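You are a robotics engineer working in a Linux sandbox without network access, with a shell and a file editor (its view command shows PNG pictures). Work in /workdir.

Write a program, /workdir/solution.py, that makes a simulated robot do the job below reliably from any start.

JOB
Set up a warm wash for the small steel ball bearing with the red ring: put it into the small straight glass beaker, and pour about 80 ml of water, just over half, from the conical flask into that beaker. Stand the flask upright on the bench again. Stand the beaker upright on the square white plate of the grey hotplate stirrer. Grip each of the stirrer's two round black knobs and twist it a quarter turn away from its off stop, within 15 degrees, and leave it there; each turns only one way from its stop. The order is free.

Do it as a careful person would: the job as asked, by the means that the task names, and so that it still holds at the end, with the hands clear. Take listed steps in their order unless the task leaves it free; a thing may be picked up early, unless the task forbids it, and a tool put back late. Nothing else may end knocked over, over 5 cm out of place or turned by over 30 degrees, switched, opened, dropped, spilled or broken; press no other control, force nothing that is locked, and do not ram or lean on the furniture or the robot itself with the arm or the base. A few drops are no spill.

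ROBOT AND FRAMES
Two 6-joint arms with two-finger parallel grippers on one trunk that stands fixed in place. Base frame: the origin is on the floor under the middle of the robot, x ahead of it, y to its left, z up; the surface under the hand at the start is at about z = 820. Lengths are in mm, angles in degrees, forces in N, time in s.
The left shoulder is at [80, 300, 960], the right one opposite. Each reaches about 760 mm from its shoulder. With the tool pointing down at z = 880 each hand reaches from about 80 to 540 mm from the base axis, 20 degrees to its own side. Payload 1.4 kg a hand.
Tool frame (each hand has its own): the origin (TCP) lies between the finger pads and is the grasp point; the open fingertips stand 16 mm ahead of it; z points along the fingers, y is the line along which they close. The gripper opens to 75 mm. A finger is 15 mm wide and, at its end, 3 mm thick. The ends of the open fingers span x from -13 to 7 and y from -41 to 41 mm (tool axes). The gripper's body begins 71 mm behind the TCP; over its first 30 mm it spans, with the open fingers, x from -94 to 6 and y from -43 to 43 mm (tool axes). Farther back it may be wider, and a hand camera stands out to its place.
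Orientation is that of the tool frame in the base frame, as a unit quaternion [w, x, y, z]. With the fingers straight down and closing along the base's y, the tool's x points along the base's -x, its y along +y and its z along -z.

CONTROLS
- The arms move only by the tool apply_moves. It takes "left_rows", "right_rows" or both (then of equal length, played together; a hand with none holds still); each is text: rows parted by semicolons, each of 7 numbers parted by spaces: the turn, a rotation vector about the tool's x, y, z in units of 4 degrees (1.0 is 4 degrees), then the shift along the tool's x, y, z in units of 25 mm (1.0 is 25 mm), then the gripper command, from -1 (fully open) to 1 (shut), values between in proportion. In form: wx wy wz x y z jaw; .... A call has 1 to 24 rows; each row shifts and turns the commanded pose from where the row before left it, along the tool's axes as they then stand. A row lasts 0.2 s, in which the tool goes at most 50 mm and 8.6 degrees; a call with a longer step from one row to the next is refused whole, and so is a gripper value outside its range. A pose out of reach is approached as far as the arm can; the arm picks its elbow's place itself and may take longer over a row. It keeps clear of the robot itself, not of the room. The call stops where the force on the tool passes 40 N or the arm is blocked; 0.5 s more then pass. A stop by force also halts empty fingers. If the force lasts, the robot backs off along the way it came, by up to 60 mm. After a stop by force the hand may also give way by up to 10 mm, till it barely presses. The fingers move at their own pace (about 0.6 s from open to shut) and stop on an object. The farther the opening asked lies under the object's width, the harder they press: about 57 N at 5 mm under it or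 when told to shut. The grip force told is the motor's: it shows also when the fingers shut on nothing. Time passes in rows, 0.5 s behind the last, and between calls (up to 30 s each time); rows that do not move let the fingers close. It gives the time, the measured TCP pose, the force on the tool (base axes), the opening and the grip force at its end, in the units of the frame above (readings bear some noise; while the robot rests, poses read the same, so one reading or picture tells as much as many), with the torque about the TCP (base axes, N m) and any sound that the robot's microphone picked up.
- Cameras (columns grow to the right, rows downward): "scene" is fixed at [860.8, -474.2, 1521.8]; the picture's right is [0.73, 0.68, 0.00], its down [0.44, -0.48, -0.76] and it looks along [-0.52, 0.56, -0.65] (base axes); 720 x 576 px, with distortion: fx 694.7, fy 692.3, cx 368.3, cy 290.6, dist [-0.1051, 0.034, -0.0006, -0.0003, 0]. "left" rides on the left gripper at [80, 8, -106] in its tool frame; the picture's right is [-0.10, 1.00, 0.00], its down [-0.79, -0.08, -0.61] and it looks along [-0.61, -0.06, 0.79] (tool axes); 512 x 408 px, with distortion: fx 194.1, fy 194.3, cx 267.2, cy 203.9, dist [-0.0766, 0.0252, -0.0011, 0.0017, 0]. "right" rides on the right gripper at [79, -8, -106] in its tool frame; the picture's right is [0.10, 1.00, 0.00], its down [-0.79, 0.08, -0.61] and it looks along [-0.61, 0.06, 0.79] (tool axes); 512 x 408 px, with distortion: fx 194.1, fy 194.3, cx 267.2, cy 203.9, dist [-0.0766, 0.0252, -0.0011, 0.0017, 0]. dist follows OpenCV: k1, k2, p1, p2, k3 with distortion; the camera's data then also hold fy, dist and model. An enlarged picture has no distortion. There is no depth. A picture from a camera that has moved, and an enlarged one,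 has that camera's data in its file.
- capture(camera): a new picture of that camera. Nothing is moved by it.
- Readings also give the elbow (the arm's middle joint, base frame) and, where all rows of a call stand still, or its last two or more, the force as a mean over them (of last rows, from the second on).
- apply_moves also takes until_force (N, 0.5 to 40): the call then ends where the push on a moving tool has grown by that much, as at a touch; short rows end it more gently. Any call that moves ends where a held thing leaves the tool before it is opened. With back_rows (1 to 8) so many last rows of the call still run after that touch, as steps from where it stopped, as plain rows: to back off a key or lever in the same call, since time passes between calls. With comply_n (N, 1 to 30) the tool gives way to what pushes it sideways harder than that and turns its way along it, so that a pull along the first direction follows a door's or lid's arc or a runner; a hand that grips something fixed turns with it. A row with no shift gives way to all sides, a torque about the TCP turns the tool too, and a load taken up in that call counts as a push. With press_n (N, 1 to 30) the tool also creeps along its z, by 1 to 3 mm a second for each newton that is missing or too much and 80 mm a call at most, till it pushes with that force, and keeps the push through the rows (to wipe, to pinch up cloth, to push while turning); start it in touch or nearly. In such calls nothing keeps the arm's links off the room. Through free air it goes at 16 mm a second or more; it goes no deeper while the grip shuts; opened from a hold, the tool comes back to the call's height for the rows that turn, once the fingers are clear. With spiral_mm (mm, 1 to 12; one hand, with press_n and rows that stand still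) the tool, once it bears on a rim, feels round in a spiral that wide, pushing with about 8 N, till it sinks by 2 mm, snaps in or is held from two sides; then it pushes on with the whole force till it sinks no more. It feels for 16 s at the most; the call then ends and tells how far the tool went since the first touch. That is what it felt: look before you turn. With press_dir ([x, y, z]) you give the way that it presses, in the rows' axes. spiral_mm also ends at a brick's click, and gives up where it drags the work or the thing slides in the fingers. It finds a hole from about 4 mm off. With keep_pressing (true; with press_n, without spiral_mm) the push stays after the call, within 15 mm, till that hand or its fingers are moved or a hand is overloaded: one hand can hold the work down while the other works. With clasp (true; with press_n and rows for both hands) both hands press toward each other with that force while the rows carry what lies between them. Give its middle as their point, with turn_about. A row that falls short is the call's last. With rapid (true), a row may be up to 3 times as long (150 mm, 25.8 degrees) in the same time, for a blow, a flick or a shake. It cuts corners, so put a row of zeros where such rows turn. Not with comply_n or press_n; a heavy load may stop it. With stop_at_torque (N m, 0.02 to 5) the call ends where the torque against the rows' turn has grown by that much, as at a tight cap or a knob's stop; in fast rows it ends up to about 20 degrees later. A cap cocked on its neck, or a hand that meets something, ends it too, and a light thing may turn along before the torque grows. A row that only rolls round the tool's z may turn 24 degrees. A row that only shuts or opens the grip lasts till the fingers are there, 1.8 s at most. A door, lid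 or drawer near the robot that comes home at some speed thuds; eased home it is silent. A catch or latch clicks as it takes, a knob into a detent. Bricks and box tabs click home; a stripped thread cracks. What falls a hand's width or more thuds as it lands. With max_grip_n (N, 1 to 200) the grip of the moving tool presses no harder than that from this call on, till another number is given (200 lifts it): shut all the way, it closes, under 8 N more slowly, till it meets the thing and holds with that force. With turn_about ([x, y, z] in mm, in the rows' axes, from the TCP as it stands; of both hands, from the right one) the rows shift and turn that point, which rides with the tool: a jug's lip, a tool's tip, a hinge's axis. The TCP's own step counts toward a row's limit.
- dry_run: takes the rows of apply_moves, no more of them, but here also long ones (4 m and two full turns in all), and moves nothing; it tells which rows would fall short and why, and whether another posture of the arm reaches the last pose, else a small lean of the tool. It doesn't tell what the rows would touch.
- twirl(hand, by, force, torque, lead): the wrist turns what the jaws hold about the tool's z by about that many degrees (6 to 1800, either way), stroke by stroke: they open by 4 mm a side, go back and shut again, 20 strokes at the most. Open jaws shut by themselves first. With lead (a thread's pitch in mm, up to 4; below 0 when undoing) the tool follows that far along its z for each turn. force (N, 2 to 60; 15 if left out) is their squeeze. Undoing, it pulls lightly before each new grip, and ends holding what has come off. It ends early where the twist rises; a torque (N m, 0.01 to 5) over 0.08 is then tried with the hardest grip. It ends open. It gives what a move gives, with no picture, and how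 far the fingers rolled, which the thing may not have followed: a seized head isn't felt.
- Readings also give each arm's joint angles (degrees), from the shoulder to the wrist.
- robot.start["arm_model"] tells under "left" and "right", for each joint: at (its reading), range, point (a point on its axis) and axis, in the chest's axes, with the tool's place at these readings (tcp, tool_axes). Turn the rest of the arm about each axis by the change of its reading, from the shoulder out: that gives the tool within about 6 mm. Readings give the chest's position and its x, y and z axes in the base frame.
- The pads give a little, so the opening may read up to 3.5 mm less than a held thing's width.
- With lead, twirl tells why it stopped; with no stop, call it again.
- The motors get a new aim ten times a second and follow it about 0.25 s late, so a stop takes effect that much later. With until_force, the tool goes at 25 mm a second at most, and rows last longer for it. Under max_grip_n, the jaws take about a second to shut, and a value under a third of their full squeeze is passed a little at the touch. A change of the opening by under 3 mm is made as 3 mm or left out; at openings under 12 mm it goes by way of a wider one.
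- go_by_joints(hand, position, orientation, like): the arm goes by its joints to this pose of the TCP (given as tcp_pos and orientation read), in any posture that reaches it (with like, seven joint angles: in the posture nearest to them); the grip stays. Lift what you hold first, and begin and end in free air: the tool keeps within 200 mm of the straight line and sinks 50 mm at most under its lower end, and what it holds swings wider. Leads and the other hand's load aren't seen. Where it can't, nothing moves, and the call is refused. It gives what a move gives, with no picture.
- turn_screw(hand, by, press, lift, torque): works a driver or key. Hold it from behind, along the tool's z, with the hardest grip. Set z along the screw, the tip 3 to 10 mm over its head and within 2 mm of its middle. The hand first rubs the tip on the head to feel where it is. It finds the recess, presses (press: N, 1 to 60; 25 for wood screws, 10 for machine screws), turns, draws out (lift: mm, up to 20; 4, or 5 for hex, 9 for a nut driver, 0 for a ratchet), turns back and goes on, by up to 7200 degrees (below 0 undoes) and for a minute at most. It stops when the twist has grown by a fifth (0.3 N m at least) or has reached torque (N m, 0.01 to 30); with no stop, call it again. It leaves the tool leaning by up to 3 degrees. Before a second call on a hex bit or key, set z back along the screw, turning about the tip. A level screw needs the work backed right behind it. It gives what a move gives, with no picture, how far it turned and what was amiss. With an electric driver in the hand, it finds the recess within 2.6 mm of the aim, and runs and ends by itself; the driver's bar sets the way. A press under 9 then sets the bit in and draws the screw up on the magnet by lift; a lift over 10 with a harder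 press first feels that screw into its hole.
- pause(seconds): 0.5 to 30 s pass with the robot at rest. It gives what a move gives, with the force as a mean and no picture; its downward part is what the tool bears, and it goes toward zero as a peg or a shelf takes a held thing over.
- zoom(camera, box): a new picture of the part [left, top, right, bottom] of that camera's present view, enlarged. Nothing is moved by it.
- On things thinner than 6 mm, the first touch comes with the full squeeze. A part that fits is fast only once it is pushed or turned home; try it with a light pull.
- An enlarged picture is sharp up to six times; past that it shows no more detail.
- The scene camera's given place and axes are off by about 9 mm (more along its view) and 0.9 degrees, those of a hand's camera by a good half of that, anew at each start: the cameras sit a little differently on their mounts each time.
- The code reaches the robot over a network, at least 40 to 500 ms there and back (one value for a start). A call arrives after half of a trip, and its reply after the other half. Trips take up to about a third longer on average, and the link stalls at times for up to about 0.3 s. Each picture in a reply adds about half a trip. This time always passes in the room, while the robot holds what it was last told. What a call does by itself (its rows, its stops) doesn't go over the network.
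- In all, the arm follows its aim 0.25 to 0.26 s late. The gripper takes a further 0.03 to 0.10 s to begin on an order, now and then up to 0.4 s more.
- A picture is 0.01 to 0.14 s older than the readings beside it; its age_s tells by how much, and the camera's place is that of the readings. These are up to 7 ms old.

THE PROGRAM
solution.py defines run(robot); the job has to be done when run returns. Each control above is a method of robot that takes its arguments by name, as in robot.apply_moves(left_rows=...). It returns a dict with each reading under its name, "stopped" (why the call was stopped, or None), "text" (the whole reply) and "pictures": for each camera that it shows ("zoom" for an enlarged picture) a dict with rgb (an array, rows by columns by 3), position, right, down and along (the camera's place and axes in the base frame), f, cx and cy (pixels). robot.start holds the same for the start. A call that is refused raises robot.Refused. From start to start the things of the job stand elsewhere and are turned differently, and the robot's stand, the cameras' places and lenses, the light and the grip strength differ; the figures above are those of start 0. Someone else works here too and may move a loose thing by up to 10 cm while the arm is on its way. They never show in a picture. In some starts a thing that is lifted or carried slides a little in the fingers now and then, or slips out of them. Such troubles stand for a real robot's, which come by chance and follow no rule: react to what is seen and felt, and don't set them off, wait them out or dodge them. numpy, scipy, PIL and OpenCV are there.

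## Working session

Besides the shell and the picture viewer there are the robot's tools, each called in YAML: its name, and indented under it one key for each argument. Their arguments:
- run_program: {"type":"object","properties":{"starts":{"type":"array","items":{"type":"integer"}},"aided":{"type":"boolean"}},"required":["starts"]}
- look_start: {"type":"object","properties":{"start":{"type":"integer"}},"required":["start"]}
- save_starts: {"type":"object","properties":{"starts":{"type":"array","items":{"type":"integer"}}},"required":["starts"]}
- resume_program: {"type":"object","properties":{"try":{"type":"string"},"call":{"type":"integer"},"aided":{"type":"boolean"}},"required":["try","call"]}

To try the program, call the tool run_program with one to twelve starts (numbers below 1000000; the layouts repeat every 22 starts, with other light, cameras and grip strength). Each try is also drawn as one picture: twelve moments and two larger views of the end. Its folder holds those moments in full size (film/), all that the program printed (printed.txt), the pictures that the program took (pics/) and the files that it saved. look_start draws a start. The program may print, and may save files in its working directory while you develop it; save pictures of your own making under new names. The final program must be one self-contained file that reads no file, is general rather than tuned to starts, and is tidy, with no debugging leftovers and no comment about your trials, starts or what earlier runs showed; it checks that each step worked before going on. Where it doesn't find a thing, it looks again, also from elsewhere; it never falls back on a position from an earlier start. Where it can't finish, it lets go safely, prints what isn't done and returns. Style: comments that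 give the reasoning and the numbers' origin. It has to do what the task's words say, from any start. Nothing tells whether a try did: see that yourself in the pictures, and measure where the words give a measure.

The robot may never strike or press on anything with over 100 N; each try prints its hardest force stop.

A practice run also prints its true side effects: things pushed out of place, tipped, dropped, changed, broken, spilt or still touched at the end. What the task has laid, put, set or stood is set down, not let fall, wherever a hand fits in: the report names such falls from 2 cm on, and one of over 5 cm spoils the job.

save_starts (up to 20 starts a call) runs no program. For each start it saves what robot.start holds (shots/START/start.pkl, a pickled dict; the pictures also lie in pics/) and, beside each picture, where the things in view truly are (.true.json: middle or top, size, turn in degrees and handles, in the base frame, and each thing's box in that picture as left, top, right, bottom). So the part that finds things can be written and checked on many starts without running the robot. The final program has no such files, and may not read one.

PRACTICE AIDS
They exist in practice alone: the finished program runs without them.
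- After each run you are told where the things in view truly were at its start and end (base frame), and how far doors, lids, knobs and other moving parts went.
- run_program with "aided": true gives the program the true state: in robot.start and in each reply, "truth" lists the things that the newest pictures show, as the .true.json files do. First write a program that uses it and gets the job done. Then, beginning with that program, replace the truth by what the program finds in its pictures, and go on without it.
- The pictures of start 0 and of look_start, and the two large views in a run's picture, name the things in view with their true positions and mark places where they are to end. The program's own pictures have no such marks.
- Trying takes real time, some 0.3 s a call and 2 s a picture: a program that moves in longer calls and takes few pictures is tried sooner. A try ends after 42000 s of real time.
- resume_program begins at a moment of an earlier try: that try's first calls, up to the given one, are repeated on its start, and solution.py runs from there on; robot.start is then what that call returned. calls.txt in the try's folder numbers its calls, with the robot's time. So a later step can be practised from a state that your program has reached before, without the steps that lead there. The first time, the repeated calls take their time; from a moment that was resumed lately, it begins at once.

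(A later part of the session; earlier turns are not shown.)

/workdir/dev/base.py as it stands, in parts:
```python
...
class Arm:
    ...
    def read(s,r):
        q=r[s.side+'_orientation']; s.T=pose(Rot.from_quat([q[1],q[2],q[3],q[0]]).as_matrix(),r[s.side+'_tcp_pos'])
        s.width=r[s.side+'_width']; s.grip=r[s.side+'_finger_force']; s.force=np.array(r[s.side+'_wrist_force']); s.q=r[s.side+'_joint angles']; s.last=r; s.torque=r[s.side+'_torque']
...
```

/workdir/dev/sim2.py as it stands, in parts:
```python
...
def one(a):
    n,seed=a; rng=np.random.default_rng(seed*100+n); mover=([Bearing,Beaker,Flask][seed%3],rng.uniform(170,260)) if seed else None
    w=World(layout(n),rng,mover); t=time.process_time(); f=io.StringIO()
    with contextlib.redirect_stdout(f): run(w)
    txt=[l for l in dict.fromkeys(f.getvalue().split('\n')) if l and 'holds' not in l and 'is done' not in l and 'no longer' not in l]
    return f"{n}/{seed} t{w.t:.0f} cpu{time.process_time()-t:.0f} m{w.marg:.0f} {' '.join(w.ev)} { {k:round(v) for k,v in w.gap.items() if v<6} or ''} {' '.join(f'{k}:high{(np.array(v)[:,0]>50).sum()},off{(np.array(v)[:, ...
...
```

```bash
cd /workdir/dev && cat src/70_hands.py
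```

```text
# ---------------------------------------------------------------- taking and setting down

class Hands:
    """Finds loose things, takes them and sets them down."""

    def __init__(self, arms, eyes, planner):
        self.arms, self.eyes, self.planner = arms, eyes, planner

    def look_around(self, targets, look):
        """Repeat a look until it gives something, with the free hands aimed at each target in turn."""
        found = look()
        for (target, turn), arm in itertools.product(targets, self.arms.values()):
            if not found and not arm.load:
                with contextlib.suppress(NoRoom):
                    self.planner.travel(arm, self.planner.viewpoint(arm, target, turn, 0))
                    found = look()
                self.planner.travel(arm, self.planner.home(arm))
        return found

    def locate(self, shape):
        """Look where the thing was last seen, then all over the bench; tells how far it has moved."""
        eyes = self.eyes
        last = [eyes.spot(shape)] if shape in eyes.keys else []
        targets = [(spot, turn) for spot in last for turn in (0, 20)]
        targets += [(np.array([480, y, eyes.bench]), 0) for y in (0, -350, 350)]
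        if not self.look_around(targets, lambda: last and eyes.look(shape) or eyes.sweep(shape)):
            raise Trouble(f"the {shape.name} is not to be seen")
        return norm(eyes.spot(shape) - last[0]) if last else 0.0

    @staticmethod
    def grasp(shape, yaw, pitch):
        """The tool's pose on a thing that stands at the origin, and the way back from it."""
        R = attitude(yaw, pitch)
        if shape is Bearing:  # the last 10 mm of the pads hold it, their corner 2 mm off the bench
            return pose(R, np.r_[-10 * R[:2, 2], 2 - R[2] @ [7, 0, 16]]), 30 * UP
        # No lower than leaves the camera, which hangs under the hand, 10 mm over the bench.
        return pose(R, max(shape.grip_z, 10 - R[2] @ [100, 0, -100]) * UP - 3 * heading(yaw)), -62 * heading(yaw)

    def usual_hold(self, shape, pitch):
        return inv(self.grasp(shape, 0, pitch)[0])

    def grasps(self, shape, arm, pitch):
        """Options (merit, arm, yaw, pitch) to take the thing where it stands."""
        spot = self.eyes.spot(shape)
        ahead = azimuth(spot - arm_base(arm.side))
        for turn in span(72, 12):
            grasp, back = self.grasp(shape, ahead + turn, pitch)
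            poses = [shift(spot + way) @ grasp for way in (0 * UP, back / 2, back, 30 * UP)]
            merit = self.planner.merit(arm, poses, [shape], width=shape.opening)
            yield merit - (abs(turn) + abs(ahead)) / 10, arm, ahead + turn, pitch

    def take(self, shape, contents=0.0, use=lambda arm, hold: 0.0):
        """Grip and lift a thing with so many grams in it; use tells what a hold is worth afterwards."""
        eyes, planner, options = self.eyes, self.planner, []
        self.locate(shape)
        for arm, (pitch, cost) in itertools.product(self.arms.values(), shape.pitches.items()):
            merit, *way = max(self.grasps(shape, arm, pitch), key=lambda option: option[0])
            if merit > -np.inf:
                options.append((merit + use(arm, self.usual_hold(shape, pitch)) - cost, *way))
        arm, yaw, pitch = best(options, f"no hand has room to take the {shape.name} and use it")
        grasp, back = self.grasp(shape, yaw, pitch)
        arm.opening = shape.opening
        # Things may be moved while the arm is on its way, so all are looked at again from close by.
        planner.travel(arm, planner.raised(arm, shift(eyes.spot(shape) + back) @ grasp, 70))
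        eyes.review(but=shape)
        eyes.confirm(shape)
        if planner.room(arm, [shift(eyes.spot(shape) + way) @ grasp for way in (0 * UP, back)], [shape]).min() < 0:
            raise Trouble(f"something has come in the way of the {shape.name}")
        planner.travel(arm, shift(eyes.spot(shape) + back) @ grasp)
        eyes.confirm(shape, arm)
        arm.back = back @ grasp[:3, :3]
        if shape is Beaker:  # 2.5 mm to spare on each side: line up just before the pads pass it
            arm.move(shift(eyes.spot(shape) + 0.6 * back) @ grasp, mm=12)
            eyes.confirm(shape, arm)
            arm.settle(shift(eyes.spot(shape) + 0.6 * back) @ grasp, 1.0)
        goal = shift(eyes.spot(shape)) @ grasp
        arm.move(goal, mm=10)
        arm.settle(goal, 2.0, 2)
        arm.jaws(0)
        if abs(arm.width - shape.grip) > 7:  # the pads give by up to 3.5 mm
            raise Trouble(f"the hand has missed the {shape.name}")
        arm.load, arm.hold = shape, inv(arm.pose) @ shift(eyes.spot(shape))
        arm.hold[1, 3] -= apply(arm.hold, grasp[2, 3] * UP)[1]  # the pads have centred it
        arm.grams = shape.grams + contents
        arm.move(shift(25 * UP) @ goal, mm=8)
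        return arm

    @staticmethod
    def upright(hold, spot, yaw):
        """The tool's pose that stands its load on the spot, with the fingers heading towards yaw."""
        tool = inv(hold)
        return pose(rot([0, 0, yaw + 90 - azimuth(tool[:3, 1])]), spot) @ tool

    def free_spots(self, shape, room, wanted=None):
        """Spots on the bench; first those with this room around them that lie near the wanted one, or its own."""
        eyes = self.eyes
        wanted = np.r_[wanted or eyes.spot(shape)[:2], eyes.bench]
        spots = wanted + grid(span(140, 20), span(400, 20), [0])
        spots = spots[spots[:, 0] >= min(Planner.FRONT + shape.radius, eyes.spot(shape)[0])]
        gaps = np.min([other.distance(apply(inv(eyes.place(other)), spots + 8 * UP))
                       for other in eyes.keys if other is not shape], 0) - shape.radius
        return spots[np.argsort(norm(spots - wanted, axis=1) + 10 * np.maximum(room - gaps, 0))]

    def set_down(self, arm, spots):
        """Stand the load on the first of the spots where the arm has room for it."""
        shape, options = arm.load, []
        self.eyes.sight_load(arm)
        for spot in spots[:40]:
            for turn in span(72, 12):
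                yaw = azimuth(spot - arm_base(arm.side)) + turn
                T = self.upright(arm.hold, spot + 12 * UP, yaw)
                merit = self.planner.merit(arm, [T, T @ shift(arm.back)], width=shape.opening)
                options.append((merit - abs(turn) / 10, spot, yaw))
            if max(option[0] for option in options) > -np.inf:
                break
        spot, yaw = best(options, f"there is no room to set the {shape.name} down")
        self.planner.travel(arm, self.upright(arm.hold, spot + 30 * UP, yaw))
        self.eyes.sight_load(arm)
        above = self.upright(arm.hold, spot + 12 * UP, yaw)
        arm.move(above, mm=6, deg=2)
        arm.lower(above)
        self.eyes.assume(shape, np.r_[(arm.pose @ arm.hold)[:2, 3], spot[2]])
        arm.let_go(shape.opening)

    def free(self):
        """Set down whatever is held, draw the fingers back and park both arms."""
        for arm in self.arms.values():
            if arm.load:
                self.set_down(arm, self.free_spots(arm.load, 50))
            elif arm.back is not None:
                arm.let_go(OPEN)
        self.planner.park()
```

```bash
cd /workdir/dev && cat src/80_job.py
```

```text
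# ---------------------------------------------------------------- the job

class Job:
    WATER = 80.0  # ml, as asked
    SUPPLY = 155.0  # ml, of which that is "just over half"
    LEEWAY = 9.0  # ml; less than this can't be added without overshooting by as much
    QUARTER = 90.0
    KNOB_LEEWAY = 7.0  # half of the 15 degrees allowed; the rest is for the reading

    def __init__(self, robot):
        self.robot, self.survey = robot, Survey()
        self.arms = {side: Arm(robot, side, self.survey) for side in SIDES}
        self.eyes = Eyes(robot, self.arms, self.survey)
        self.planner = Planner(self.arms, self.eyes)
        self.hands = Hands(self.arms, self.eyes, self.planner)
        self.supply, self.poured = self.SUPPLY, 0.0  # ml in the flask at first, and in the beaker now
        self.bearing_taken = self.bearing_in = False

    # ------------------------------------------------------------ getting to know the bench

    def get_ready(self):
        """Straight up out of the glassware first, as nothing is known of it yet."""
        for arm in self.arms.values():
            seen = self.eyes.sight_fingers(arm.side)
            with contextlib.suppress(Trouble, self.robot.Refused):  # the first step parks it anyway
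                arm.move(pose(attitude(0, 80), np.r_[arm.pose[:2, 3], self.eyes.bench + 182]), self.planner.home(arm))
            if not seen:
                self.eyes.sight_fingers(arm.side)

    def first_sight_of_stirrer(self):
        """A white square in the scene picture counts when a hand's camera sees the stirrer there too."""
        eyes = self.eyes
        for candidate in eyes.plate_candidates():
            matches = [eyes.sight_stirrer(side, candidate.pose, 10) for side in SIDES]
            matches = [match for match in matches if match.score > Stirrer.sure]
            if matches:
                eyes.assume(Stirrer, np.r_[candidate.pose[:2, 3], eyes.bench], rotvec(candidate.pose)[2])
                for match in matches + [eyes.sight_stirrer("scene", candidate.pose, 1)]:
                    self.survey.note(match, eyes.keys[Stirrer], 0.4, 0.005)
                self.survey.solve(4)
                return True
        return False

    def survey_bench(self):
        eyes = self.eyes
        targets = [(np.array([650, y, eyes.bench + Stirrer.height]), 0) for y in (0, -250, 250)]
        if not self.hands.look_around(targets, self.first_sight_of_stirrer):
            raise Trouble("the stirrer is not to be seen")
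        # Views with the wrist rolled either way tell the joints' errors from those of the camera's mount.
        for arm in self.arms.values():
            for turn, roll in ((-15, 55), (15, -55)):
                arm.move(self.planner.viewpoint(arm, apply(eyes.place(Stirrer), [-70, 0, 80]), turn, roll))
                match = eyes.sight_stirrer(arm.side, eyes.place(Stirrer), 8)
                if match.score > Stirrer.sure:
                    self.survey.note(match, eyes.keys[Stirrer], 0.4, 0.005)
                    self.survey.solve()
            arm.move(self.planner.home(arm))
        pictures = [eyes.capture(camera) for camera in Eyes.CAMERAS]
        missing = [shape for shape in (Bearing, Flask, Beaker, Jug) if not eyes.sweep(shape, pictures)]
        for shape in missing:
            if shape is not Jug:
                with contextlib.suppress(Trouble):  # the step that needs it will tell
                    self.hands.locate(shape)

    # ------------------------------------------------------------ the water

    def gauge_supply(self):
        amounts = self.SUPPLY + span(50, 1.0)
        votes = self.eyes.water_line(Flask, amounts)
        if votes.max() > Eyes.CLEAR_LINE:
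            self.supply = amounts[np.argmax(votes)]
        return votes.max() > Eyes.CLEAR_LINE

    def gauge_poured(self):
        """The beaker's level tells it, backed by the flask's within 10 ml; else the flask's alone."""
        amounts = np.arange(0.0, self.supply - 10)
        # The edge of a glass's floor would pass for a line up to 4 mm above it.
        in_beaker = self.eyes.water_line(Beaker, amounts + self.bearing_in * Bearing.ml) * (amounts > 15)
        in_flask = self.eyes.water_line(Flask, self.supply - amounts) * (self.supply - amounts > 25)
        surprise = 0.1 * np.minimum(((amounts - self.poured) / 30) ** 2, 1)
        for votes, backing in ((in_beaker, in_flask), (in_flask, in_beaker)):
            likeliest = np.argmax(votes + maximum_filter1d(backing, 21) - surprise)
            if votes[likeliest] > Eyes.CLEAR_LINE:
                self.poured = amounts[likeliest]
                return True
        return False

    def pouring(self, hold, yaw, aside, height, tilt):
        """The tool's pose with the flask tilted; the lip comes over the beaker before water runs.

        It ends 12 mm short of the middle, as the stream carries on by up to 35 mm, and sinks as
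        the neck levels out, which keeps the neck height mm over the rim.
        """
        towards, tilts = heading(yaw + aside), [0, 60, 76, 90]
        lip = (self.eyes.spot(Beaker) + (Beaker.height + height + np.interp(tilt, tilts, [70, 16, 6, 0])) * UP
               - np.interp(tilt, tilts, [85, 20, 12, 12]) * towards)
        standing = self.hands.upright(hold, -Flask.height * UP - Flask.neck * towards, yaw)
        return pose(rot(tilt * np.cross(UP, towards)), lip) @ standing

    def pours(self, arm, hold):
        """Options (merit, yaw, aside, height) to pour.

        The lower the lip, the fewer drops fly; tipped straight aside, the flask can't swing back between the pads.
        """
        beaker = self.eyes.spot(Beaker)
        for turn, aside in grid(span(60, 15), [-90, -70, -50, 50, 70, 90]):
            yaw = azimuth(beaker - arm_base(arm.side)) + turn
            for height in (10, 18, 26, 36):
                poses = [self.pouring(hold, yaw, aside, height, tilt) for tilt in (0, 20, 40, 60, 76, 98)]
                merit = self.planner.merit(arm, poses, [Beaker], width=Flask.grip, load=Flask, hold=hold)
                if merit > -np.inf:
                    balls = np.vstack([arm.balls(T, Flask.grip) for T in poses])
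                    if min(Beaker.distance(balls[:, :3] - beaker) - balls[:, 3]) > 10:
                        overhang = max(Planner.FRONT - poses[0][0, 3], 0)
                        yield merit - (abs(turn) + 90 - abs(aside) + overhang) / 10 - height / 2, yaw, aside, height
                        break

    def stroke(self, amount):
        """The tilts, one for each row of a call, that pour this amount.

        A trickle scatters drops from the lip, so the water goes in one steady stream: 2.2 s down,
        1.6 s still, 1 s back. Within one call the network can't stretch these times.
        """
        water = self.supply - self.poured
        brink = next((tilt for tilt in range(62, 94) if Flask.head(water, tilt + 4) > 0), 94)
        strokes = [np.interp(np.arange(25), [0, 11, 19, 24], [brink, peak, peak, brink - 2])
                   for peak in np.arange(brink + 4, 100, 0.25)]
        return min(strokes, key=lambda tilts: abs(Flask.outflow(water, tilts) - amount))

    def bring_to_beaker(self, arm, options, first_pose):
        """Carry the load up to the beaker, following it if it is moved; gives the option taken."""
        for _ in range(3):
            plan = best(options(arm, arm.hold), f"there is no room to bring the {arm.load.name} over the beaker")
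            self.planner.travel(arm, first_pose(*plan))
            if self.hands.locate(Beaker) < Eyes.MOVED:
                return plan
        raise Trouble("the beaker keeps being moved")

    def pour(self, amount):
        arm = self.hands.take(Flask, self.supply - self.poured, lambda *held: worth(self.pours(*held)))
        self.eyes.sight_load(arm)
        plan = self.bring_to_beaker(arm, self.pours, lambda *plan: self.pouring(arm.hold, *plan, 0))
        tilts = self.stroke(amount)

        def tilted(tilt):
            return self.pouring(arm.hold, *plan, tilt)
        try:
            arm.move(*map(tilted, range(0, 51, 10)), mm=14, deg=4)
            self.eyes.sight_load(arm)
            arm.move(*map(tilted, (50, 60, tilts[0])), mm=10, deg=2.5)
            arm.settle(tilted(tilts[0]), 3.0, 2)
            self.poured += amount
            arm.play(arm.lead(map(tilted, tilts[1:])))
            arm.grams -= amount
        finally:  # whatever happened, the flask leaves the beaker the way it came
            tilt = np.degrees(np.arccos((arm.pose @ arm.hold)[2, 2]))
            arm.move(*map(tilted, np.linspace(min(tilt, 60), 0, 7)), mm=14, deg=4)
        self.hands.set_down(arm, self.flask_spots())

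    def fill_beaker(self):
        eyes, hands = self.eyes, self.hands
        for _ in range(4):
            hands.free()
            hands.locate(Beaker)
            if not self.poured:
                hands.locate(Flask)
                hands.look_around([(eyes.spot(Flask), 0)], self.gauge_supply)
            elif not hands.look_around([(eyes.spot(Beaker), turn) for turn in (0, 20)], self.gauge_poured):
                raise Trouble("the water in the beaker is not to be seen")
            if self.poured >= self.WATER - self.LEEWAY:
                return print(f"The beaker holds {self.poured:.0f} ml of water.")
            self.pour(self.WATER - self.poured)
        raise Trouble("too little water has come out")

    def flask_spots(self):
        """Free spots near the flask's own, outside the lane in which a hand swings round the knobs."""
        spots = self.hands.free_spots(Flask, 90)
        return spots[abs(apply(inv(self.eyes.place(Stirrer)), spots)[:, 1]) > 240]

    # ------------------------------------------------------------ the bearing

    def releases(self, arm, hold):
        """Options (merit, pose) to hold the bearing flat in the mouth of a beaker at the origin.

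        The fingers are wedges: with the bearing 14 mm in, they still have room to open. From there
        it sinks into the water, which is why that is poured first.
        """
        spot = self.eyes.spot(Beaker)
        for turn in span(60, 15):
            T = self.hands.upright(hold, (Beaker.height - 14) * UP, azimuth(spot - arm_base(arm.side)) + turn)
            poses = [shift(spot + height * UP) @ T for height in (0, 40)]
            yield self.planner.merit(arm, poses, [Beaker], width=Bearing.grip) - abs(turn) / 10, T

    def drop_bearing(self):
        eyes = self.eyes
        arm = self.hands.take(Bearing, 0.0, lambda *held: worth(self.releases(*held)))
        self.bearing_taken = True
        release, = self.bring_to_beaker(arm, self.releases, lambda T: shift(eyes.spot(Beaker) + 40 * UP) @ T)
        goal = shift(eyes.spot(Beaker)) @ release
        arm.move(shift(22 * UP) @ goal, mm=8)
        arm.settle(shift(22 * UP) @ goal)
        arm.back = 40 * UP @ goal[:3, :3]
        arm.move(goal, mm=6)
        arm.let_go(Bearing.grip + 4)

    def bearing_is_in(self):
        self.hands.locate(Beaker)
        self.bearing_in = self.hands.look_around([(self.eyes.spot(Beaker), 0)], self.eyes.red_in_beaker)
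        return self.bearing_in

    def put_bearing_in(self):
        if not (self.bearing_taken and self.bearing_is_in()):
            self.drop_bearing()
            self.hands.free()
            if not self.bearing_is_in():
                raise Trouble("the bearing is not to be seen in the beaker")
        self.eyes.keys.pop(Bearing)

    # ------------------------------------------------------------ the beaker

    def take_beaker(self, *use):
        return self.hands.take(Beaker, self.poured + self.bearing_in * Bearing.grams, *use)

    def make_room(self):
        """Stand the beaker midway between the arms, where either has room to work over it."""
        arm = self.take_beaker()
        self.hands.set_down(arm, self.hands.free_spots(Beaker, 90, (Planner.FRONT + 60, 0)))

    def plate_spots(self, arm, hold):
        """The spots that the arm reaches with the whole foot on the plate, from its middle outwards."""
        middle = self.eyes.spot(Stirrer) + Stirrer.height * UP
        yaw = azimuth(middle - arm_base(arm.side))
        spots = [middle - short * heading(yaw) for short in range(0, 50, 2)]
        return [spot for spot in spots if arm.margin(self.hands.upright(hold, spot + 30 * UP, yaw)) > 8]

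    def beaker_is_on(self):
        self.hands.locate(Beaker)
        spot = apply(inv(self.eyes.place(Stirrer)), self.eyes.spot(Beaker))
        return abs(spot[:2]).max() < Stirrer.radius - Beaker.radius

    def put_beaker_on(self):
        def use(arm, hold):
            spots = self.plate_spots(arm, hold)
            return -norm((spots[0] - self.eyes.spot(Stirrer))[:2]) ** 2 / 60 if spots else -np.inf
        if not self.beaker_is_on():
            arm = self.take_beaker(use)
            self.hands.set_down(arm, self.plate_spots(arm, arm.hold))
            self.hands.free()
            if not self.beaker_is_on():
                raise Trouble("the beaker does not stand on the plate")

    # ------------------------------------------------------------ the knobs

    @staticmethod
    def on_knob(place, lean, roll, off=0.0):
        """The tool's pose with its tips round the skirt, 4 mm off the panel, rolled clockwise from level.

        It leans within the plane of the pads, so that the camera under the hand clears the bench.
        """
        R = rot([0, 180 + lean, 0])
        return place @ twist([0, 0, -roll, 0, 0, off]) @ pose(R, [3, 0, 4] - R @ [-6, 0, 16])

    def knob_grips(self, index, ignore=()):
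        """Options (merit, arm, lean, first roll) to make the quarter turn."""
        place = self.eyes.place(Stirrer) @ Stirrer.knobs[index]
        for arm, lean, first in itertools.product(self.arms.values(), (20, 26, 32), (-60, -45, -30)):
            poses = [self.on_knob(place, lean, first + turn, off) for turn, off in grid([0, 30, 60, 93], [0, 55])]
            yield self.planner.merit(arm, poses, [Stirrer, *ignore], width=Knob.opening) - lean / 5, arm, lean, first

    def clear_knobs(self):
        """Stand the flask aside if it is in the way of a hand at the knobs."""
        self.hands.locate(Flask)
        if any(worth(self.knob_grips(index, [Beaker, Bearing])) == -np.inf for index in (0, 1)):
            self.hands.set_down(self.hands.take(Flask, self.supply - self.poured), self.flask_spots())

    def turn_knob(self, index):
        """Both knobs have their scales clockwise from the stop, at which the pointer stands upright."""
        self.eyes.review()
        arm, lean, first = best(self.knob_grips(index), "no hand has room at the knob")
        place = self.eyes.place(Stirrer) @ Stirrer.knobs[index]
        arm.opening = Knob.opening
        self.planner.travel(arm, self.on_knob(place, lean, first, 55))
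        for _ in range(4):
            seen = self.hands.look_around([(place[:3, 3], 0)], lambda: self.eyes.pointer(place, arm))
            if not seen:
                raise Trouble("the knob's pointer is not to be seen")
            turned, place = seen
            if abs(turned - self.QUARTER) < self.KNOB_LEEWAY:
                return
            missing = np.clip(self.QUARTER - turned, -self.QUARTER, self.QUARTER)
            rolls = first + self.QUARTER / 2 + np.linspace(-0.5, 0.5, 16) * missing
            grip, before = self.on_knob(place, lean, rolls[0]), self.on_knob(place, lean, rolls[0], 55)
            self.planner.travel(arm, before)
            arm.back = (inv(grip) @ before)[:3, 3]
            arm.move(grip, mm=10)
            arm.settle(grip, 2.0, 2)
            arm.jaws(0)
            if abs(arm.width - 2 * Knob.radius) < 8:
                arm.move(*[self.on_knob(place, lean, roll) for roll in rolls], deg=6)
            arm.let_go(Knob.opening)
        raise Trouble("the knob does not follow the hand")

    # ------------------------------------------------------------ the whole

    def attempt(self, step, *arguments, tries=4):
        """Each step begins with free hands, looks what is left to do and ends by checking its work."""
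        for _ in range(tries):
            try:
                self.hands.free()
                step(*arguments)
                return True
            except (Trouble, self.robot.Refused) as trouble:
                print(f"Trouble: {trouble}.")
        return False

    def do(self):
        """Gives for each part of the job whether it is done."""
        self.get_ready()
        if not self.attempt(self.survey_bench):
            return {"the whole job": False}
        water, bearing = [self.attempt(step) or self.attempt(self.make_room) and self.attempt(step)
                          for step in (self.fill_beaker, self.put_bearing_in)]
        # The glassware goes out of the way before the knobs are turned, and is checked again after.
        self.attempt(self.put_beaker_on)
        self.attempt(self.clear_knobs)
        return {"about 80 ml of water in the beaker": water and self.poured < self.WATER + 1.5 * self.LEEWAY,
                "the bearing in the beaker": bearing,
                "the quarter turn of the left knob": self.attempt(self.turn_knob, 0),
                "the quarter turn of the right knob": self.attempt(self.turn_knob, 1),
                "the beaker on the plate": self.attempt(self.put_beaker_on, tries=2),
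                "the flask upright on the bench": self.attempt(self.hands.locate, Flask, tries=2),
                "the hands empty and clear": self.attempt(self.hands.free)}


def run(robot):
    undone = [part for part, done in Job(robot).do().items() if not done]
    print("Not done: " + "; ".join(undone) + "." if undone else "The job is done.")
```

```bash
cd /workdir/dev && cat sim2.py && cat b.sh && cat src/50_arm.py
```

```text
from sim import *
import time,io
class World(Fake):
    def __init__(s,W,rng,mover):
        super().__init__(); s.W=W; s.rng=rng; s.held={}; s.hook=s.step; s.mover=mover; s.knob=[0,0]; s.kh={}; s.gap={}; s.ev=[]; s.rows=0; s.n=0; s.marg=99; s.car={}
    def step(s,k):
        T=s.T[k]; W=s.W; s.n+=1
        if s.w[k]<1:
            if k not in s.held and k not in s.kh:
                for sh in (Bearing,Beaker,Flask):
                    if norm((T-W[sh])[:2,3])<15 and abs(T[2,3]-W[sh][2,3]-getattr(sh,'grip_z',15))<30: s.held[k]=(sh,inv(T)@W[sh]); s.ev.append(f'{sh.name[:4]}:{k[0]}{round(-np.degrees(np.arcsin(T[2,2])))}')
                for i,kn in enumerate(Stirrer.knobs):
                    if norm((W[Stirrer]@kn-T)[:3,3])<45: s.kh[k]=i; s.knob[i]=90; s.ev.append(f'k{k[0]}')
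            if k in s.held:
                sh,h=s.held[k]; old=W[sh]; W[sh]=T@h; s.w[k]=sh.grip
                if sh is not Bearing: c=apply(W[sh],[0,0,30]); s.car.setdefault(sh.name[0],[]).append((c[2]-850-100*(abs(c-W[Stirrer][:3,3])[:2].max()<70),W[Stirrer][0,3]-376+20-c[0]))
                if sh is Beaker and norm((old-W[Bearing])[:2,3])<20: W[Bearing]=W[sh].copy()
            if k in s.kh: s.w[k]=34
        else:
            s.kh.pop(k,0)
            if k in s.held:
                sh,h=s.held.pop(k); p=W[sh][:3,3].copy(); p[2]=920 if sh is Beaker and p[2]>900 else 820; W[sh]=shift(p)
        if s.mover and s.n>60 and norm((T-W[s.mover[0]])[:3,3])<s.mover[1]:
            sh=s.mover[0]; s.mover=None
            for _ in range(200):
                p=W[sh][:3,3]+s.rng.uniform(40,100)*heading(s.rng.uniform(0,360))
                if p[0]>W[Stirrer][0,3]-376+sh.radius and min(o.distance(apply(inv(W[o]),[p+8*UP]))[0] for o in W if o is not sh)>sh.radius+15: s.ev.append(f'MOVE {sh.name[:4]}{(p-W[sh][:3,3])[:2].round()}'); W[sh]=shift(p); break
        if s.n>40:
            s.marg=min(s.marg,joint_margin(joints(k,T)))
            hb=hand_balls(s.w[k]); B=np.vstack([np.c_[apply(T,hb[:,:3]),hb[:,3]],arm_balls(links(k,joints(k,T))[1])])[2*len(FINGER_BALLS):]
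            own=s.held.get(k,[None])[0]
            for sh in W:
                if sh is not own: s.gap[sh.name[:4]]=min(s.gap.get(sh.name[:4],99),(sh.distance(apply(inv(W[sh]),B[:,:3]))-B[:,3]).min())
def look(s,shape,near=None,cameras=None):
    near=s.spot(shape) if near is None else near; p=s.robot.W[shape][:3,3]
    if norm(p-near)<20: s.assume(shape,p); return [1]
    return []
Eyes.look=look
Eyes.sweep=lambda s,shape,pictures=None: bool(look(s,shape,s.robot.W[shape][:3,3]))
Eyes.sight_load=lambda s,arm:None
Arm.lower=lambda s,T:s.move(shift(-12*UP)@T)
Eyes.sight_fingers=lambda s,side:True
Eyes.red_in_beaker=lambda s: norm((s.robot.W[Bearing]-s.robot.W[Beaker])[:2,3])<20
Eyes.pointer=lambda s,place,arm:(s.robot.knob[int(place[1,3]<s.robot.W[Stirrer][1,3])],place)
def sb(s):
    for sh,T in s.robot.W.items(): s.eyes.assume(sh,T[:3,3])
Job.survey_bench=sb
def gs(s): s.supply=153; return True
Job.gauge_supply=gs; Job.gauge_poured=lambda s:True
_b=Job.bring_to_beaker
def b(s,arm,*a):
    r=_b(s,arm,*a)
    if len(r)==3: s.robot.ev.append(str(np.round(r).astype(int).tolist()).replace(' ',''))
    return r
Job.bring_to_beaker=b
Arm.FRICTION=Arm.FRICTION*0; Arm.STIFFNESS=np.full(6,1e9)
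def one(a):
    n,seed=a; rng=np.random.default_rng(seed*100+n); mover=([Bearing,Beaker,Flask][seed%3],rng.uniform(170,260)) if seed else None
    w=World(layout(n),rng,mover); t=time.process_time(); f=io.StringIO()
    with contextlib.redirect_stdout(f): run(w)
    txt=[l for l in dict.fromkeys(f.getvalue().split('\n')) if l and 'holds' not in l and 'is done' not in l and 'no longer' not in l]
    return f"{n}/{seed} t{w.t:.0f} cpu{time.process_time()-t:.0f} m{w.marg:.0f} {' '.join(w.ev)} { {k:round(v) for k,v in w.gap.items() if v<6} or ''} {' '.join(f'{k}:high{(np.array(v)[:,0]>50).sum()},off{(np.array(v)[:,1]>0).sum()}' for k,v in w.car.items())} {' '.join(txt)}"
if __name__=='__main__':
    from multiprocessing import Pool
    ns=eval(sys.argv[1]); seeds=eval(sys.argv[2])
    with Pool(2) as p:
        for r in p.imap(one,[(n,s) for s in seeds for n in ns]): print(r,flush=True)
#!/bin/bash
# b.sh [experiment files]: builds solution.py; with no argument the final program
cd /workdir/dev
if [ $# -eq 0 ]; then cat src/*.py > ../solution.py; else cat src/*.py dbg.py "$@" > ../solution.py; fi
python3 -c "import ast;ast.parse(open('/workdir/solution.py').read())" && wc -l ../solution.py

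# ---------------------------------------------------------------- moving an arm

class Trouble(Exception):
    """A step did not work; the job looks again and tries anew."""


class NoRoom(Trouble):
    """No pose or way was found; nothing has moved."""


class Arm:
    """One arm with its readings; it is moved in true poses."""

    # From the angles used here to those of the motors, each of which rides on the link before.
    MOTORS = np.eye(6) - np.diag([0, 1, 1, 0, 0], -1)
    FRICTION = np.array([0.15, 0.6, 0.3, 0.2, 0.15, 0.1])  # degrees by which a motor trails its aim
    STIFFNESS = np.array([80.0, 65, 75, 10, 10, 10])  # N m to a radian

    def __init__(self, robot, side, survey):
        self.robot, self.side, self.survey = robot, side, survey
        self.take_readings(robot.start)
        self.aim, self.opening = self.read_pose, OPEN  # what was last commanded
        self.load, self.hold = None, None  # the thing in the hand, and its pose in the tool's axes
        self.grams, self.last_sag = 0.0, np.zeros(6)  # what the hand bears, and gives way by
        self.back = None  # while the fingers are around something: their way out, in the tool's axes
        survey.first[side] = joints(side, self.read_pose)

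    def take_readings(self, reply):
        w, x, y, z = reply[self.side + "_orientation"]
        self.read_pose = pose(Rotation.from_quat([x, y, z, w]).as_matrix(), reply[self.side + "_tcp_pos"])
        self.width = reply[self.side + "_width"]

    @property
    def pose(self):
        return self.survey.true_pose(self.side, self.read_pose)

    def angles(self, T):
        return self.survey.read_angles(self.side, T)

    def margin(self, *poses):
        return min(joint_margin(self.angles(T)) for T in poses)

    def balls(self, T=None, width=None):
        """Balls in the base frame that cover hand and arm."""
        T = self.pose if T is None else T
        hand = hand_balls(self.width if width is None else width)
        return np.vstack([np.c_[apply(T, hand[:, :3]), hand[:, 3]], arm_balls(links(self.side, joints(self.side, T))[1])])

    def play(self, aims):
        """Command one row for each aim, and feel after each call whether the load is still there."""
        for part in np.array_split(np.array(aims), -(-len(aims) // 24)):
            rows = [np.r_[untwist(inv(A) @ B) / [4, 4, 4, 25, 25, 25], 1 - 2 * self.opening / OPEN]
                    for A, B in zip([self.aim, *part], part)]
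            text = ";".join(" ".join(f"{value:.5f}" for value in row) for row in rows)
            reply = self.robot.apply_moves(**{self.side + "_rows": text})
            width = self.width
            self.take_readings(reply)
            self.aim = self.read_pose if reply["stopped"] else part[-1]
            for short in re.findall(r"short by ([\d.]+) mm", reply["text"])[-1:]:  # the robot keeps what it reached
                self.aim = pose(self.read_pose, self.aim[:3, 3] + float(short) * unit((self.read_pose - self.aim)[:3, 3]))
            if self.load:
                self.feel_load(width)
            if reply["stopped"]:
                raise Trouble(f"the {self.side} arm was stopped ({reply['stopped']})")

    def feel_load(self, last_width):
        """Shut jaws follow the flask's cone as it slides, and close as soon as nothing is between them."""
        load = self.load
        if self.width < 8:
            self.load, self.grams = None, 0.0
            raise Trouble(f"the {load.name} has slipped out of the hand")
        if load is Flask:
            self.hold = self.hold @ shift((self.width - last_width) / Flask.taper * UP)
        if self.width < load.grip - 10 <= last_width:
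            raise Trouble(f"the {load.name} is slipping out of the hand")

    def sag(self, q):
        """Degrees by which each motor gives way under the load's weight."""
        if not self.grams:
            return np.zeros(6)
        middle = apply(self.hold, [0, 0, self.load.height / 3])
        heights = np.array([apply(links(self.side, q + np.linalg.solve(self.MOTORS, nudge))[0], middle)[2]
                            for nudge in np.eye(7, 6)])
        levers = (heights[:6] - heights[6]) / np.radians(1) / 1000
        return np.degrees(0.0098 * self.grams * levers / self.STIFFNESS)

    def lead(self, poses):
        """Aims that lie beyond the poses by what friction and load will hold each joint back."""
        last = self.MOTORS @ joints(self.side, self.read_pose)
        push, aims = self.MOTORS @ joints(self.side, self.aim) - last - self.last_sag, []
        for T in poses:
            q = self.angles(T)
            way, last, self.last_sag = self.MOTORS @ q - last, self.MOTORS @ q, self.sag(q)
            missing = (self.FRICTION + 0.08 * abs(self.last_sag)) * np.sign(way) - push
            # A push that proved to be needed beyond the usual one fades only over some degrees.
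            push = np.clip(push + missing * np.minimum(abs(way) / np.where(missing * way > 0, 0.3, 6), 1), -2.5, 2.5)
            aims.append(links(self.side, q + np.linalg.solve(self.MOTORS, push + self.last_sag))[0])
        return aims

    def move(self, *poses, mm=32.0, deg=7.5):
        """Go through the poses in straight lines, by mm and deg a row, easing in and out."""
        fine = steps([self.pose, *poses], mm / 4, deg / 4)
        picks = {0, 2, *range(5, len(fine) - 4, 4), len(fine) - 4, len(fine) - 2, len(fine) - 1}
        aims = self.lead([T for i, T in enumerate(fine) if i in picks])
        self.play(steps([self.aim] + aims, 45, 8.4))  # a row may go 50 mm and 8.6 degrees

    def settle(self, T, mm=1.5, tries=3):
        """Push the soft joints on until the tool stands within mm of T."""
        for _ in range(tries):
            miss = untwist(inv(self.pose) @ T)
            if norm(miss[3:]) < mm and norm(miss[:3]) < mm / 2:
                return
            self.move(T)

    def check_aim(self, T):
        """The readings don't tell the commanded pose. In free air the empty hand ends within 5 mm
        of its goal T, so a larger miss means that the record of it has gone wrong."""
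        miss = inv(T) @ self.pose
        if norm(untwist(miss) * [4, 4, 4, 1, 1, 1]) > 10:  # a degree of the wrist makes 4 mm
            self.aim = self.aim @ miss

    def lower(self, T):
        """Sink from T until a surface bears the load; while it hangs, its weight pulls the soft arm down."""
        self.grams, self.last_sag = 0.0, np.zeros(6)
        for _ in range(8):
            height = self.pose[2, 3]
            aim = links(self.side, self.angles(pose(T, np.r_[T[:2, 3], height - 6])))[0]
            self.play(steps([self.aim, aim], 4, 1))
            if self.pose[2, 3] > height - 2:
                return

    def jaws(self, opening):
        self.opening = opening
        self.play([self.aim])

    def let_go(self, opening):
        self.load, self.grams = None, 0.0
        self.jaws(opening)
        back, self.back = self.back, None
        self.move(self.pose @ shift(back), mm=10)
```

```bash
cd /workdir/dev && cat src/60_eyes.py
```

```text
# ---------------------------------------------------------------- looking

def peaks(scores, places, apart, count):
    """The best-scoring places that lie at least so far apart."""
    scores, found = scores.copy(), []
    for _ in range(count):
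        found.append(places[np.argmax(scores)])
        scores[norm(places - found[-1], axis=1) < apart] = -np.inf
    return found


class Eyes:
    """Takes pictures with the three cameras, finds things in them and tells the survey."""

    CAMERAS = ("scene", "left", "right")
    MOVED = 15.0  # mm; the cameras disagree about a place by up to half of this
    CLEAR_LINE = 0.28  # a water line shows along more than a third of the near wall

    def __init__(self, robot, arms, survey):
        self.robot, self.arms, self.survey = robot, arms, survey
        self.keys = {}  # each thing's newest place in the survey
        self.lenses = {camera: self.picture(robot.start["pictures"][camera], camera) for camera in self.CAMERAS}

    @property
    def bench(self):
        return self.survey.values["bench"][0]

    def place(self, shape):
        return self.survey.place(self.keys[shape])

    def spot(self, shape):
        return self.place(shape)[:3, 3]

    def assume(self, shape, point, yaw=0.0):
        """Give a thing a new place in the survey; earlier sightings stay with the old one."""
        self.keys[shape] = (shape.name, len(self.survey.values))
        self.survey.add(self.keys[shape], [point[0], point[1], point[2] - self.bench, yaw], [40, 40, 0.3, 5])

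    def picture(self, data, camera, shrink=1.0):
        picture = Picture(data, camera, self.arms[camera].read_pose if camera in SIDES else None, shrink)
        picture.pose = self.survey.camera(picture)
        return picture

    def lens(self, camera):
        """The camera as it now stands, without a new picture."""
        lens = self.lenses[camera]
        if camera in SIDES:
            tool = self.arms[camera].read_pose
            lens.read_pose = tool @ inv(lens.tool) @ lens.read_pose
            lens.tool, lens.angles = tool, joints(camera, tool)
        lens.pose = self.survey.camera(lens)
        return lens

    def mask(self, picture, reach=np.inf):
        """Blank what the robot and its load hide of the things up to reach from the camera."""
        picture.free[:] = 1
        for side, arm in self.arms.items():
            if side == picture.camera:
                for hull in Fingers.hulls(arm.width):
                    picture.hide(apply(arm.pose, hull))
            else:
                balls = arm.balls()
                picture.hide_balls(balls[norm(balls[:, :3] - picture.pose[:3, 3], axis=1) < reach])
            if arm.load:
                skin = apply(arm.pose @ arm.hold, arm.load.skin())
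                middle = apply(inv(picture.pose), skin.mean(0))
                if middle[2] > 0.5 * norm(middle) and norm(middle) < reach - 10:
                    picture.hide(skin)
        return picture

    def in_view(self, camera, points):
        """The share of the points that the camera now sees."""
        lens = self.lens(camera)
        self.mask(lens, norm(points.mean(0) - lens.pose[:3, 3]))
        return sample(lens.free, lens.pixels(points)).mean()

    def capture(self, camera):
        return self.mask(self.picture(self.robot.capture(camera=camera)["pictures"][camera], camera))

    def zoom(self, camera, points, room, scale):
        """An enlarged picture of the points with room (mm) around them, at scale pixels to a mm."""
        lens = self.lens(camera)
        uv, middle = lens.pixels(points), apply(inv(lens.pose), points.mean(0))
        depth = max(middle[2], 30.0)
        extent = np.ptp(uv, axis=0) + 2 * room * lens.f * norm(middle) / depth ** 2
        half = np.clip((extent / lens.size).max(), 1 / 6, 0.9) * lens.size / 2
        centre = np.clip((uv.min(0) + uv.max(0)) / 2, half, lens.size - half)
        box = np.round(np.r_[centre - half, centre + half]).astype(int).tolist()
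        data = self.robot.zoom(camera=camera, box=box)["pictures"]["zoom"]
        return self.mask(self.picture(data, camera, scale * depth / data["f"]), norm(middle))

    def sight_fingers(self, side):
        """The open fingers in the hand's own picture tell where its camera is mounted."""
        tool = self.arms[side].pose
        picture = self.zoom(side, apply(tool, Fingers.outline(None)[:, :3]), 12, 5.0)
        picture.free[:] = 1
        poses = shifts(grid(span(15, 1), span(15, 1), span(18, 3))) @ inv(picture.pose) @ tool
        match = search(picture, Fingers, poses, blur=2.5, keep=3)
        if match.score > Fingers.sure:
            self.survey.note(match, None, 0.3, 0.003)
            self.survey.solve()
        return match.score > Fingers.sure

    def plate_candidates(self):
        """Matches of the stirrer on the whitest squares of the scene picture, best first."""
        picture = self.capture("scene")
        white = picture.rgb.min(2) * picture.free
        square = grid(span(80, 40), span(80, 40), [Stirrer.height], [1])

        def whiteness(poses):  # the outline alone would also fit the edges of the grey body
            uv = picture.project(square @ np.swapaxes(poses[..., :3, :], -1, -2))
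            return sample(white, uv).mean(-1) / np.maximum(sample(picture.free, uv).mean(-1), 0.67)
        poses = inv(picture.pose) @ shifts(grid(np.arange(400, 900, 4), span(500, 4), [self.bench]))
        poses = poses[np.argsort(-whiteness(poses))[:6000]]
        poses = np.concatenate([poses @ twist([0, 0, yaw, 0, 0, 0]) for yaw in span(44, 4)])
        places = poses[:, :3, 3]
        matches = [search(picture, Stirrer, poses[norm(places - peak, axis=1) < 20], [1, 1, 5, 20, 20, 15], 2.0, 4)
                   for peak in peaks(rate(picture, Stirrer, poses, 2.0) * whiteness(poses), places, 30, 8)]
        return sorted(matches, key=lambda match: -match.score * whiteness(match.T))[:4]

    def sight_stirrer(self, camera, place, doubt):
        """Match the stirrer in a camera whose aim may be off by doubt degrees."""
        middle = apply(inv(self.lens(camera).pose) @ place, [-60, 0, 80])
        picture = self.zoom(camera, apply(place, Stirrer.skin()), np.radians(doubt) * norm(middle), Stirrer.scale)
        along = unit(middle)
        across = unit(np.cross(along, [0, 1, 0]))
        turns = span(doubt, np.degrees(4 / picture.f[0]))
        pans = np.array([twist(np.r_[u * across + v * np.cross(along, across), 0, 0, 0]) for u, v in grid(turns, turns)])
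        rest = np.array([twist(np.r_[roll * along, depth * along])
                         for roll, depth in grid(span(0.6 * doubt, 3), span(3 * doubt, 15))])
        poses = (pans[:, None] @ rest @ inv(picture.pose) @ place).reshape(-1, 4, 4)
        return search(picture, Stirrer, poses, blur=2.5, keep=8)

    def sight(self, shape, near, cameras):
        """Matches of a thing close to a point, from those cameras that see the place."""
        points, matches, offsets = near + shape.skin(), [], span(self.MOVED, 2 / shape.scale)
        for camera in cameras:
            if self.in_view(camera, points) > 0.6:
                picture = self.zoom(camera, points, self.MOVED + 8, shape.scale)
                poses = inv(picture.pose) @ shifts(near + grid(offsets, offsets, [0]))
                matches.append(search(picture, shape, poses, blur=1.3, keep=3))
        return matches

    def look(self, shape, near=None, cameras=CAMERAS):
        """Look whether the thing stands near that point, and if so note its place.

        Parts of an outline fit one picture by chance, so the other cameras have to bear it out.
        """
        near = self.spot(shape) if near is None else near
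        seen = sorted(self.sight(shape, near, cameras), key=lambda match: -match.score * match.seen)
        matches = [match for match in seen if match.score > 0.85 * shape.sure
                   and norm((match.pose - seen[0].pose)[:2, 3]) < self.MOVED
                   and norm(match.pose[:2, 3] - near[:2]) < 1.5 * self.MOVED]
        if not matches or np.mean([match.score for match in seen[:2]]) < shape.sure:
            return []
        self.assume(shape, np.r_[matches[0].pose[:2, 3], near[2]])
        for match in matches:
            self.survey.note(match, self.keys[shape], 2.0, 0.02)
        self.survey.solve()
        return matches

    def confirm(self, shape, arm=None):
        """See that the thing is still there: by the arm's own camera if it can, as that errs with the hand."""
        if not (arm and self.look(shape, cameras=[arm.side]) or self.look(shape)):
            self.sweep(shape)
            raise Trouble(f"the {shape.name} is no longer where it was")

    def review(self, but=None):
        """Bring the places of the loose things up to date, as far as they are in view."""
        for shape in (Bearing, Beaker, Flask):
            if shape is not but and shape in self.keys and not self.look(shape):
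                if any(self.in_view(camera, self.spot(shape) + shape.skin()) > 0.6 for camera in self.CAMERAS):
                    self.sweep(shape)

    def water_line(self, vessel, amounts):
        """For each amount in ml, how clearly its line shows on the near wall (0 to 0.8)."""
        heights = np.arange(5.0, vessel.height)
        levels, votes = np.interp(amounts, [vessel.volume(z) for z in heights], heights), []
        for match in self.look(vessel):
            front = azimuth(inv(match.T)[:3, 3])
            rings = np.vstack([arc(vessel.bore(z), z, 40, 0, front - 70, front + 70) for z in levels])
            uv, _, weights = trace(match.picture, rings, match.T)
            votes.append(np.minimum((sample(match.picture.edges(), uv) * weights).sum(1), 0.8).reshape(-1, 40).mean(1))
        return np.mean(votes, 0) if votes else np.zeros(len(amounts))

    def red_in_beaker(self):
        """Whether red shows through the lower half of the beaker, from more than one side.

        Water pales the ring, but it still stands out by 15 to 50 levels of colour; bare glass stays under 9.
        """
        points, reds = self.spot(Beaker) + Beaker.skin() * [1, 1, 0.4], []
        for camera in self.CAMERAS:
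            if self.in_view(camera, points) > 0.6:
                picture = self.zoom(camera, points, 10, Beaker.scale)
                inside = cv2.fillConvexPoly(0 * picture.free, cv2.convexHull(picture.pixels(points).astype(np.int32)), 1)
                colours = cv2.GaussianBlur(picture.rgb.astype(np.float32), (0, 0), 1)[inside > 0]
                r, g, b = (colours - np.median(colours, 0)).T
                reds.append(np.percentile(r - g - 0.4 * np.maximum(g - b, 0), 98))
        return np.median(reds or [0]) > 11

    def sight_load(self, arm):
        """See by the hand's own camera whether held glass has slid or swung between the pads."""
        shape, guess = arm.load, arm.pose @ arm.hold
        if shape is Bearing:
            return
        picture = self.zoom(arm.side, apply(guess, shape.skin()), 25, shape.scale)
        tool, slides = inv(picture.pose) @ arm.pose, arm.hold @ shifts(np.outer(np.arange(-42, 10, 1.5), UP))
        poses = np.concatenate([tool @ twist([0, swing, 0, 0, 0, out]) @ slides for swing, out in grid(span(21, 3), span(15, 1.5))])
        same = Match(picture, shape, tool @ arm.hold, [1, 1, 0.1, 2, 2, 2])
        slid = search(picture, shape, poses, [1, 1, 0.1, 2, 2, 2], 1.3, 4)
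        if slid.score > max(same.score + 0.1, shape.sure):
            arm.hold = inv(tool) @ slid.T

    def pointer(self, place, arm):
        """How far the knob's pointer is turned clockwise from upright, and its place as the arm sees it."""
        poses = np.concatenate([place @ shifts(grid(span(11, 0.7), span(11, 0.7), [0])) @ twist([0, 0, -angle, 0, 0, 0])
                                for angle in range(-20, 200, 5)])
        points = apply(place, arc(Knob.radius, Knob.height, 12)[:, :3])
        for camera in sorted(self.CAMERAS, key=lambda camera: camera != arm.side):
            if unit(apply(inv(place), self.lens(camera).pose[:3, 3]))[2] > 0.45 and self.in_view(camera, points) > 0.8:
                picture = self.zoom(camera, points, 25, Knob.scale)
                match = search(picture, Knob, inv(picture.pose) @ poses, blur=1.2, keep=3)
                if match.score > Knob.sure:
                    seen = inv(place) @ match.pose
                    return -azimuth(seen[:3, 0]), place @ shift(seen[:3, 3] * (camera == arm.side))
        return None

    def sweep(self, shape, pictures=None):
        """Search the whole bench within the arms' reach, in all three cameras at once."""
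        places = grid(np.arange(240, 760, 3), span(720, 3), [self.bench])
        places = places[Stirrer.distance(apply(inv(self.place(Stirrer)), places + 10 * UP)) > shape.radius - 15]
        if shape is Beaker:
            places = np.vstack([places, apply(self.place(Stirrer), grid(span(84, 3), span(84, 3), [Stirrer.height]))])
        scores = sum(np.maximum(rate(picture, shape, inv(picture.pose) @ shifts(places), 1.3), 0)
                     for picture in pictures or [self.capture(camera) for camera in self.CAMERAS])
        return any(self.look(shape, peak) for peak in peaks(scores, places, 20, 3))
```

```bash
cd /workdir/dev && python3 - <<'E'
s=open('sim2.py').read()
s=s.replace("W[Stirrer][0,3]-376+20-c[0]))","W[Stirrer][0,3]-376+20-c[0],W[sh][2,2]))")
s=s.replace("f'{k}:high{(np.array(v)[:,0]>50).sum()},off{(np.array(v)[:,1]>0).sum()}'","stat(k,v)")
s=s.replace("def one(a):","def stat(k,v):\n    v=np.array(v); u=v[v[:,2]>0.998]\n    return f'{k}:n{len(u)},h{np.histogram(u[:,0],[-99,35,50,65,90,999])[0].tolist()},off{(v[:,1]>0).sum()}'.replace(' ','')\ndef one(a):")
open('sim2.py','w').write(s)
E
python3 sim2.py 'range(22)' '[0]'
```

```text
0/0 t157 cpu9 m11 flas:r25 [-7,-50,18] bear:l72 beak:r25 kl kr  f:n101,h[19,13,4,10,55],off0 b:n45,h[20,3,3,7,12],off0 
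1/0 t158 cpu8 m11 flas:r16 [46,-50,10] bear:l72 beak:r25 kl kr  f:n98,h[30,10,9,17,32],off74 b:n50,h[22,4,4,7,13],off0 
2/0 t162 cpu6 m9 flas:r16 [72,50,10] bear:l62 beak:r21 kl kl  f:n103,h[29,9,6,12,47],off0 b:n55,h[29,4,3,7,12],off0 
3/0 t159 cpu9 m8 flas:l16 [-16,50,10] bear:l62 beak:l21 kl kl  f:n93,h[29,8,4,11,41],off0 b:n38,h[24,1,1,1,11],off0 
4/0 t161 cpu8 m11 flas:r16 [48,-70,26] bear:l52 beak:l25 kl kl  f:n124,h[23,14,8,15,64],off0 b:n46,h[20,3,4,6,13],off0 
5/0 t162 cpu9 m10 flas:l16 [-31,-50,10] bear:l72 beak:r13 kl kr  f:n103,h[27,6,2,7,61],off101 b:n49,h[26,6,3,3,11],off0 
6/0 t164 cpu9 m10 flas:l16 [-36,-50,10] bear:l72 beak:l21 kl kl  f:n121,h[27,6,3,12,73],off105 b:n52,h[27,3,2,7,13],off8 
7/0 t157 cpu6 m11 flas:r16 [85,50,10] bear:l72 beak:r25 kl kr  f:n83,h[38,45,0,0,0],off0 b:n55,h[27,3,4,8,13],off0 
8/0 t163 cpu6 m10 flas:r25 [35,-50,18] bear:r52 beak:r25 kl kr  f:n112,h[23,19,10,18,42],off103 b:n52,h[24,4,4,7,13],off0 
9/0 t169 cpu9 m9 flas:l16 [-17,-50,10] bear:r42 beak:r21 kl kl  f:n115,h[27,6,3,11,68],off0 b:n49,h[22,4,3,7,13],off0 
10/0 t157 cpu7 m10 flas:r16 [66,50,10] bear:l72 beak:r13 kl kr  f:n81,h[30,8,7,12,24],off0 b:n52,h[27,3,3,6,13],off0 
11/0 t163 cpu8 m9 flas:r25 [13,-50,18] bear:l62 beak:r25 kl kr  f:n118,h[23,16,8,14,57],off0 b:n43,h[25,1,1,1,15],off0 
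12/0 t155 cpu5 m9 flas:r16 [83,50,10] bear:l72 beak:r13 kl kr  f:n74,h[47,27,0,0,0],off0 b:n54,h[29,4,3,5,13],off0 
13/0 t162 cpu6 m14 flas:r25 [3,-50,18] bear:l52 beak:r25 kl kr  f:n118,h[24,22,10,18,44],off0 b:n39,h[25,1,1,2,10],off0 
14/0 t161 cpu8 m6 flas:r25 [43,-70,36] bear:l62 beak:r17 kl kr  f:n114,h[23,8,17,15,51],off0 b:n49,h[23,3,3,7,13],off0 
15/0 t162 cpu7 m10 flas:r16 [28,-70,26] bear:l52 beak:r13 kl kr  f:n110,h[21,16,12,18,43],off0 b:n42,h[26,1,1,1,13],off0 
16/0 t161 cpu7 m14 flas:r16 [86,50,10] bear:l62 beak:r25 kl kr  f:n111,h[30,8,8,13,52],off0 b:n52,h[34,1,1,2,14],off0 
17/0 t166 cpu9 m7 flas:l16 [-16,-50,10] bear:l72 beak:r13 kl kr  f:n112,h[27,6,2,12,65],off0 b:n51,h[25,4,3,6,13],off0 
18/0 t155 cpu5 m9 flas:r16 [85,50,10] bear:l72 beak:r13 kl kr  f:n77,h[46,31,0,0,0],off0 b:n56,h[30,4,3,6,13],off8 
19/0 t161 cpu5 m11 flas:l16 [9,50,10] bear:l52 beak:r25 kl kr  f:n84,h[50,34,0,0,0],off0 b:n50,h[19,3,7,9,12],off0 
20/0 t168 cpu10 m14 flas:l25 [-9,-50,18] bear:l52 beak:r25 kl kr  f:n120,h[21,17,7,21,54],off65 b:n53,h[36,1,1,1,14],off0 
21/0 t159 cpu6 m10 flas:r25 [65,50,18] bear:l72 beak:r25 kl kr  f:n99,h[19,16,7,11,46],off0 b:n52,h[26,4,3,7,12],off0 
```

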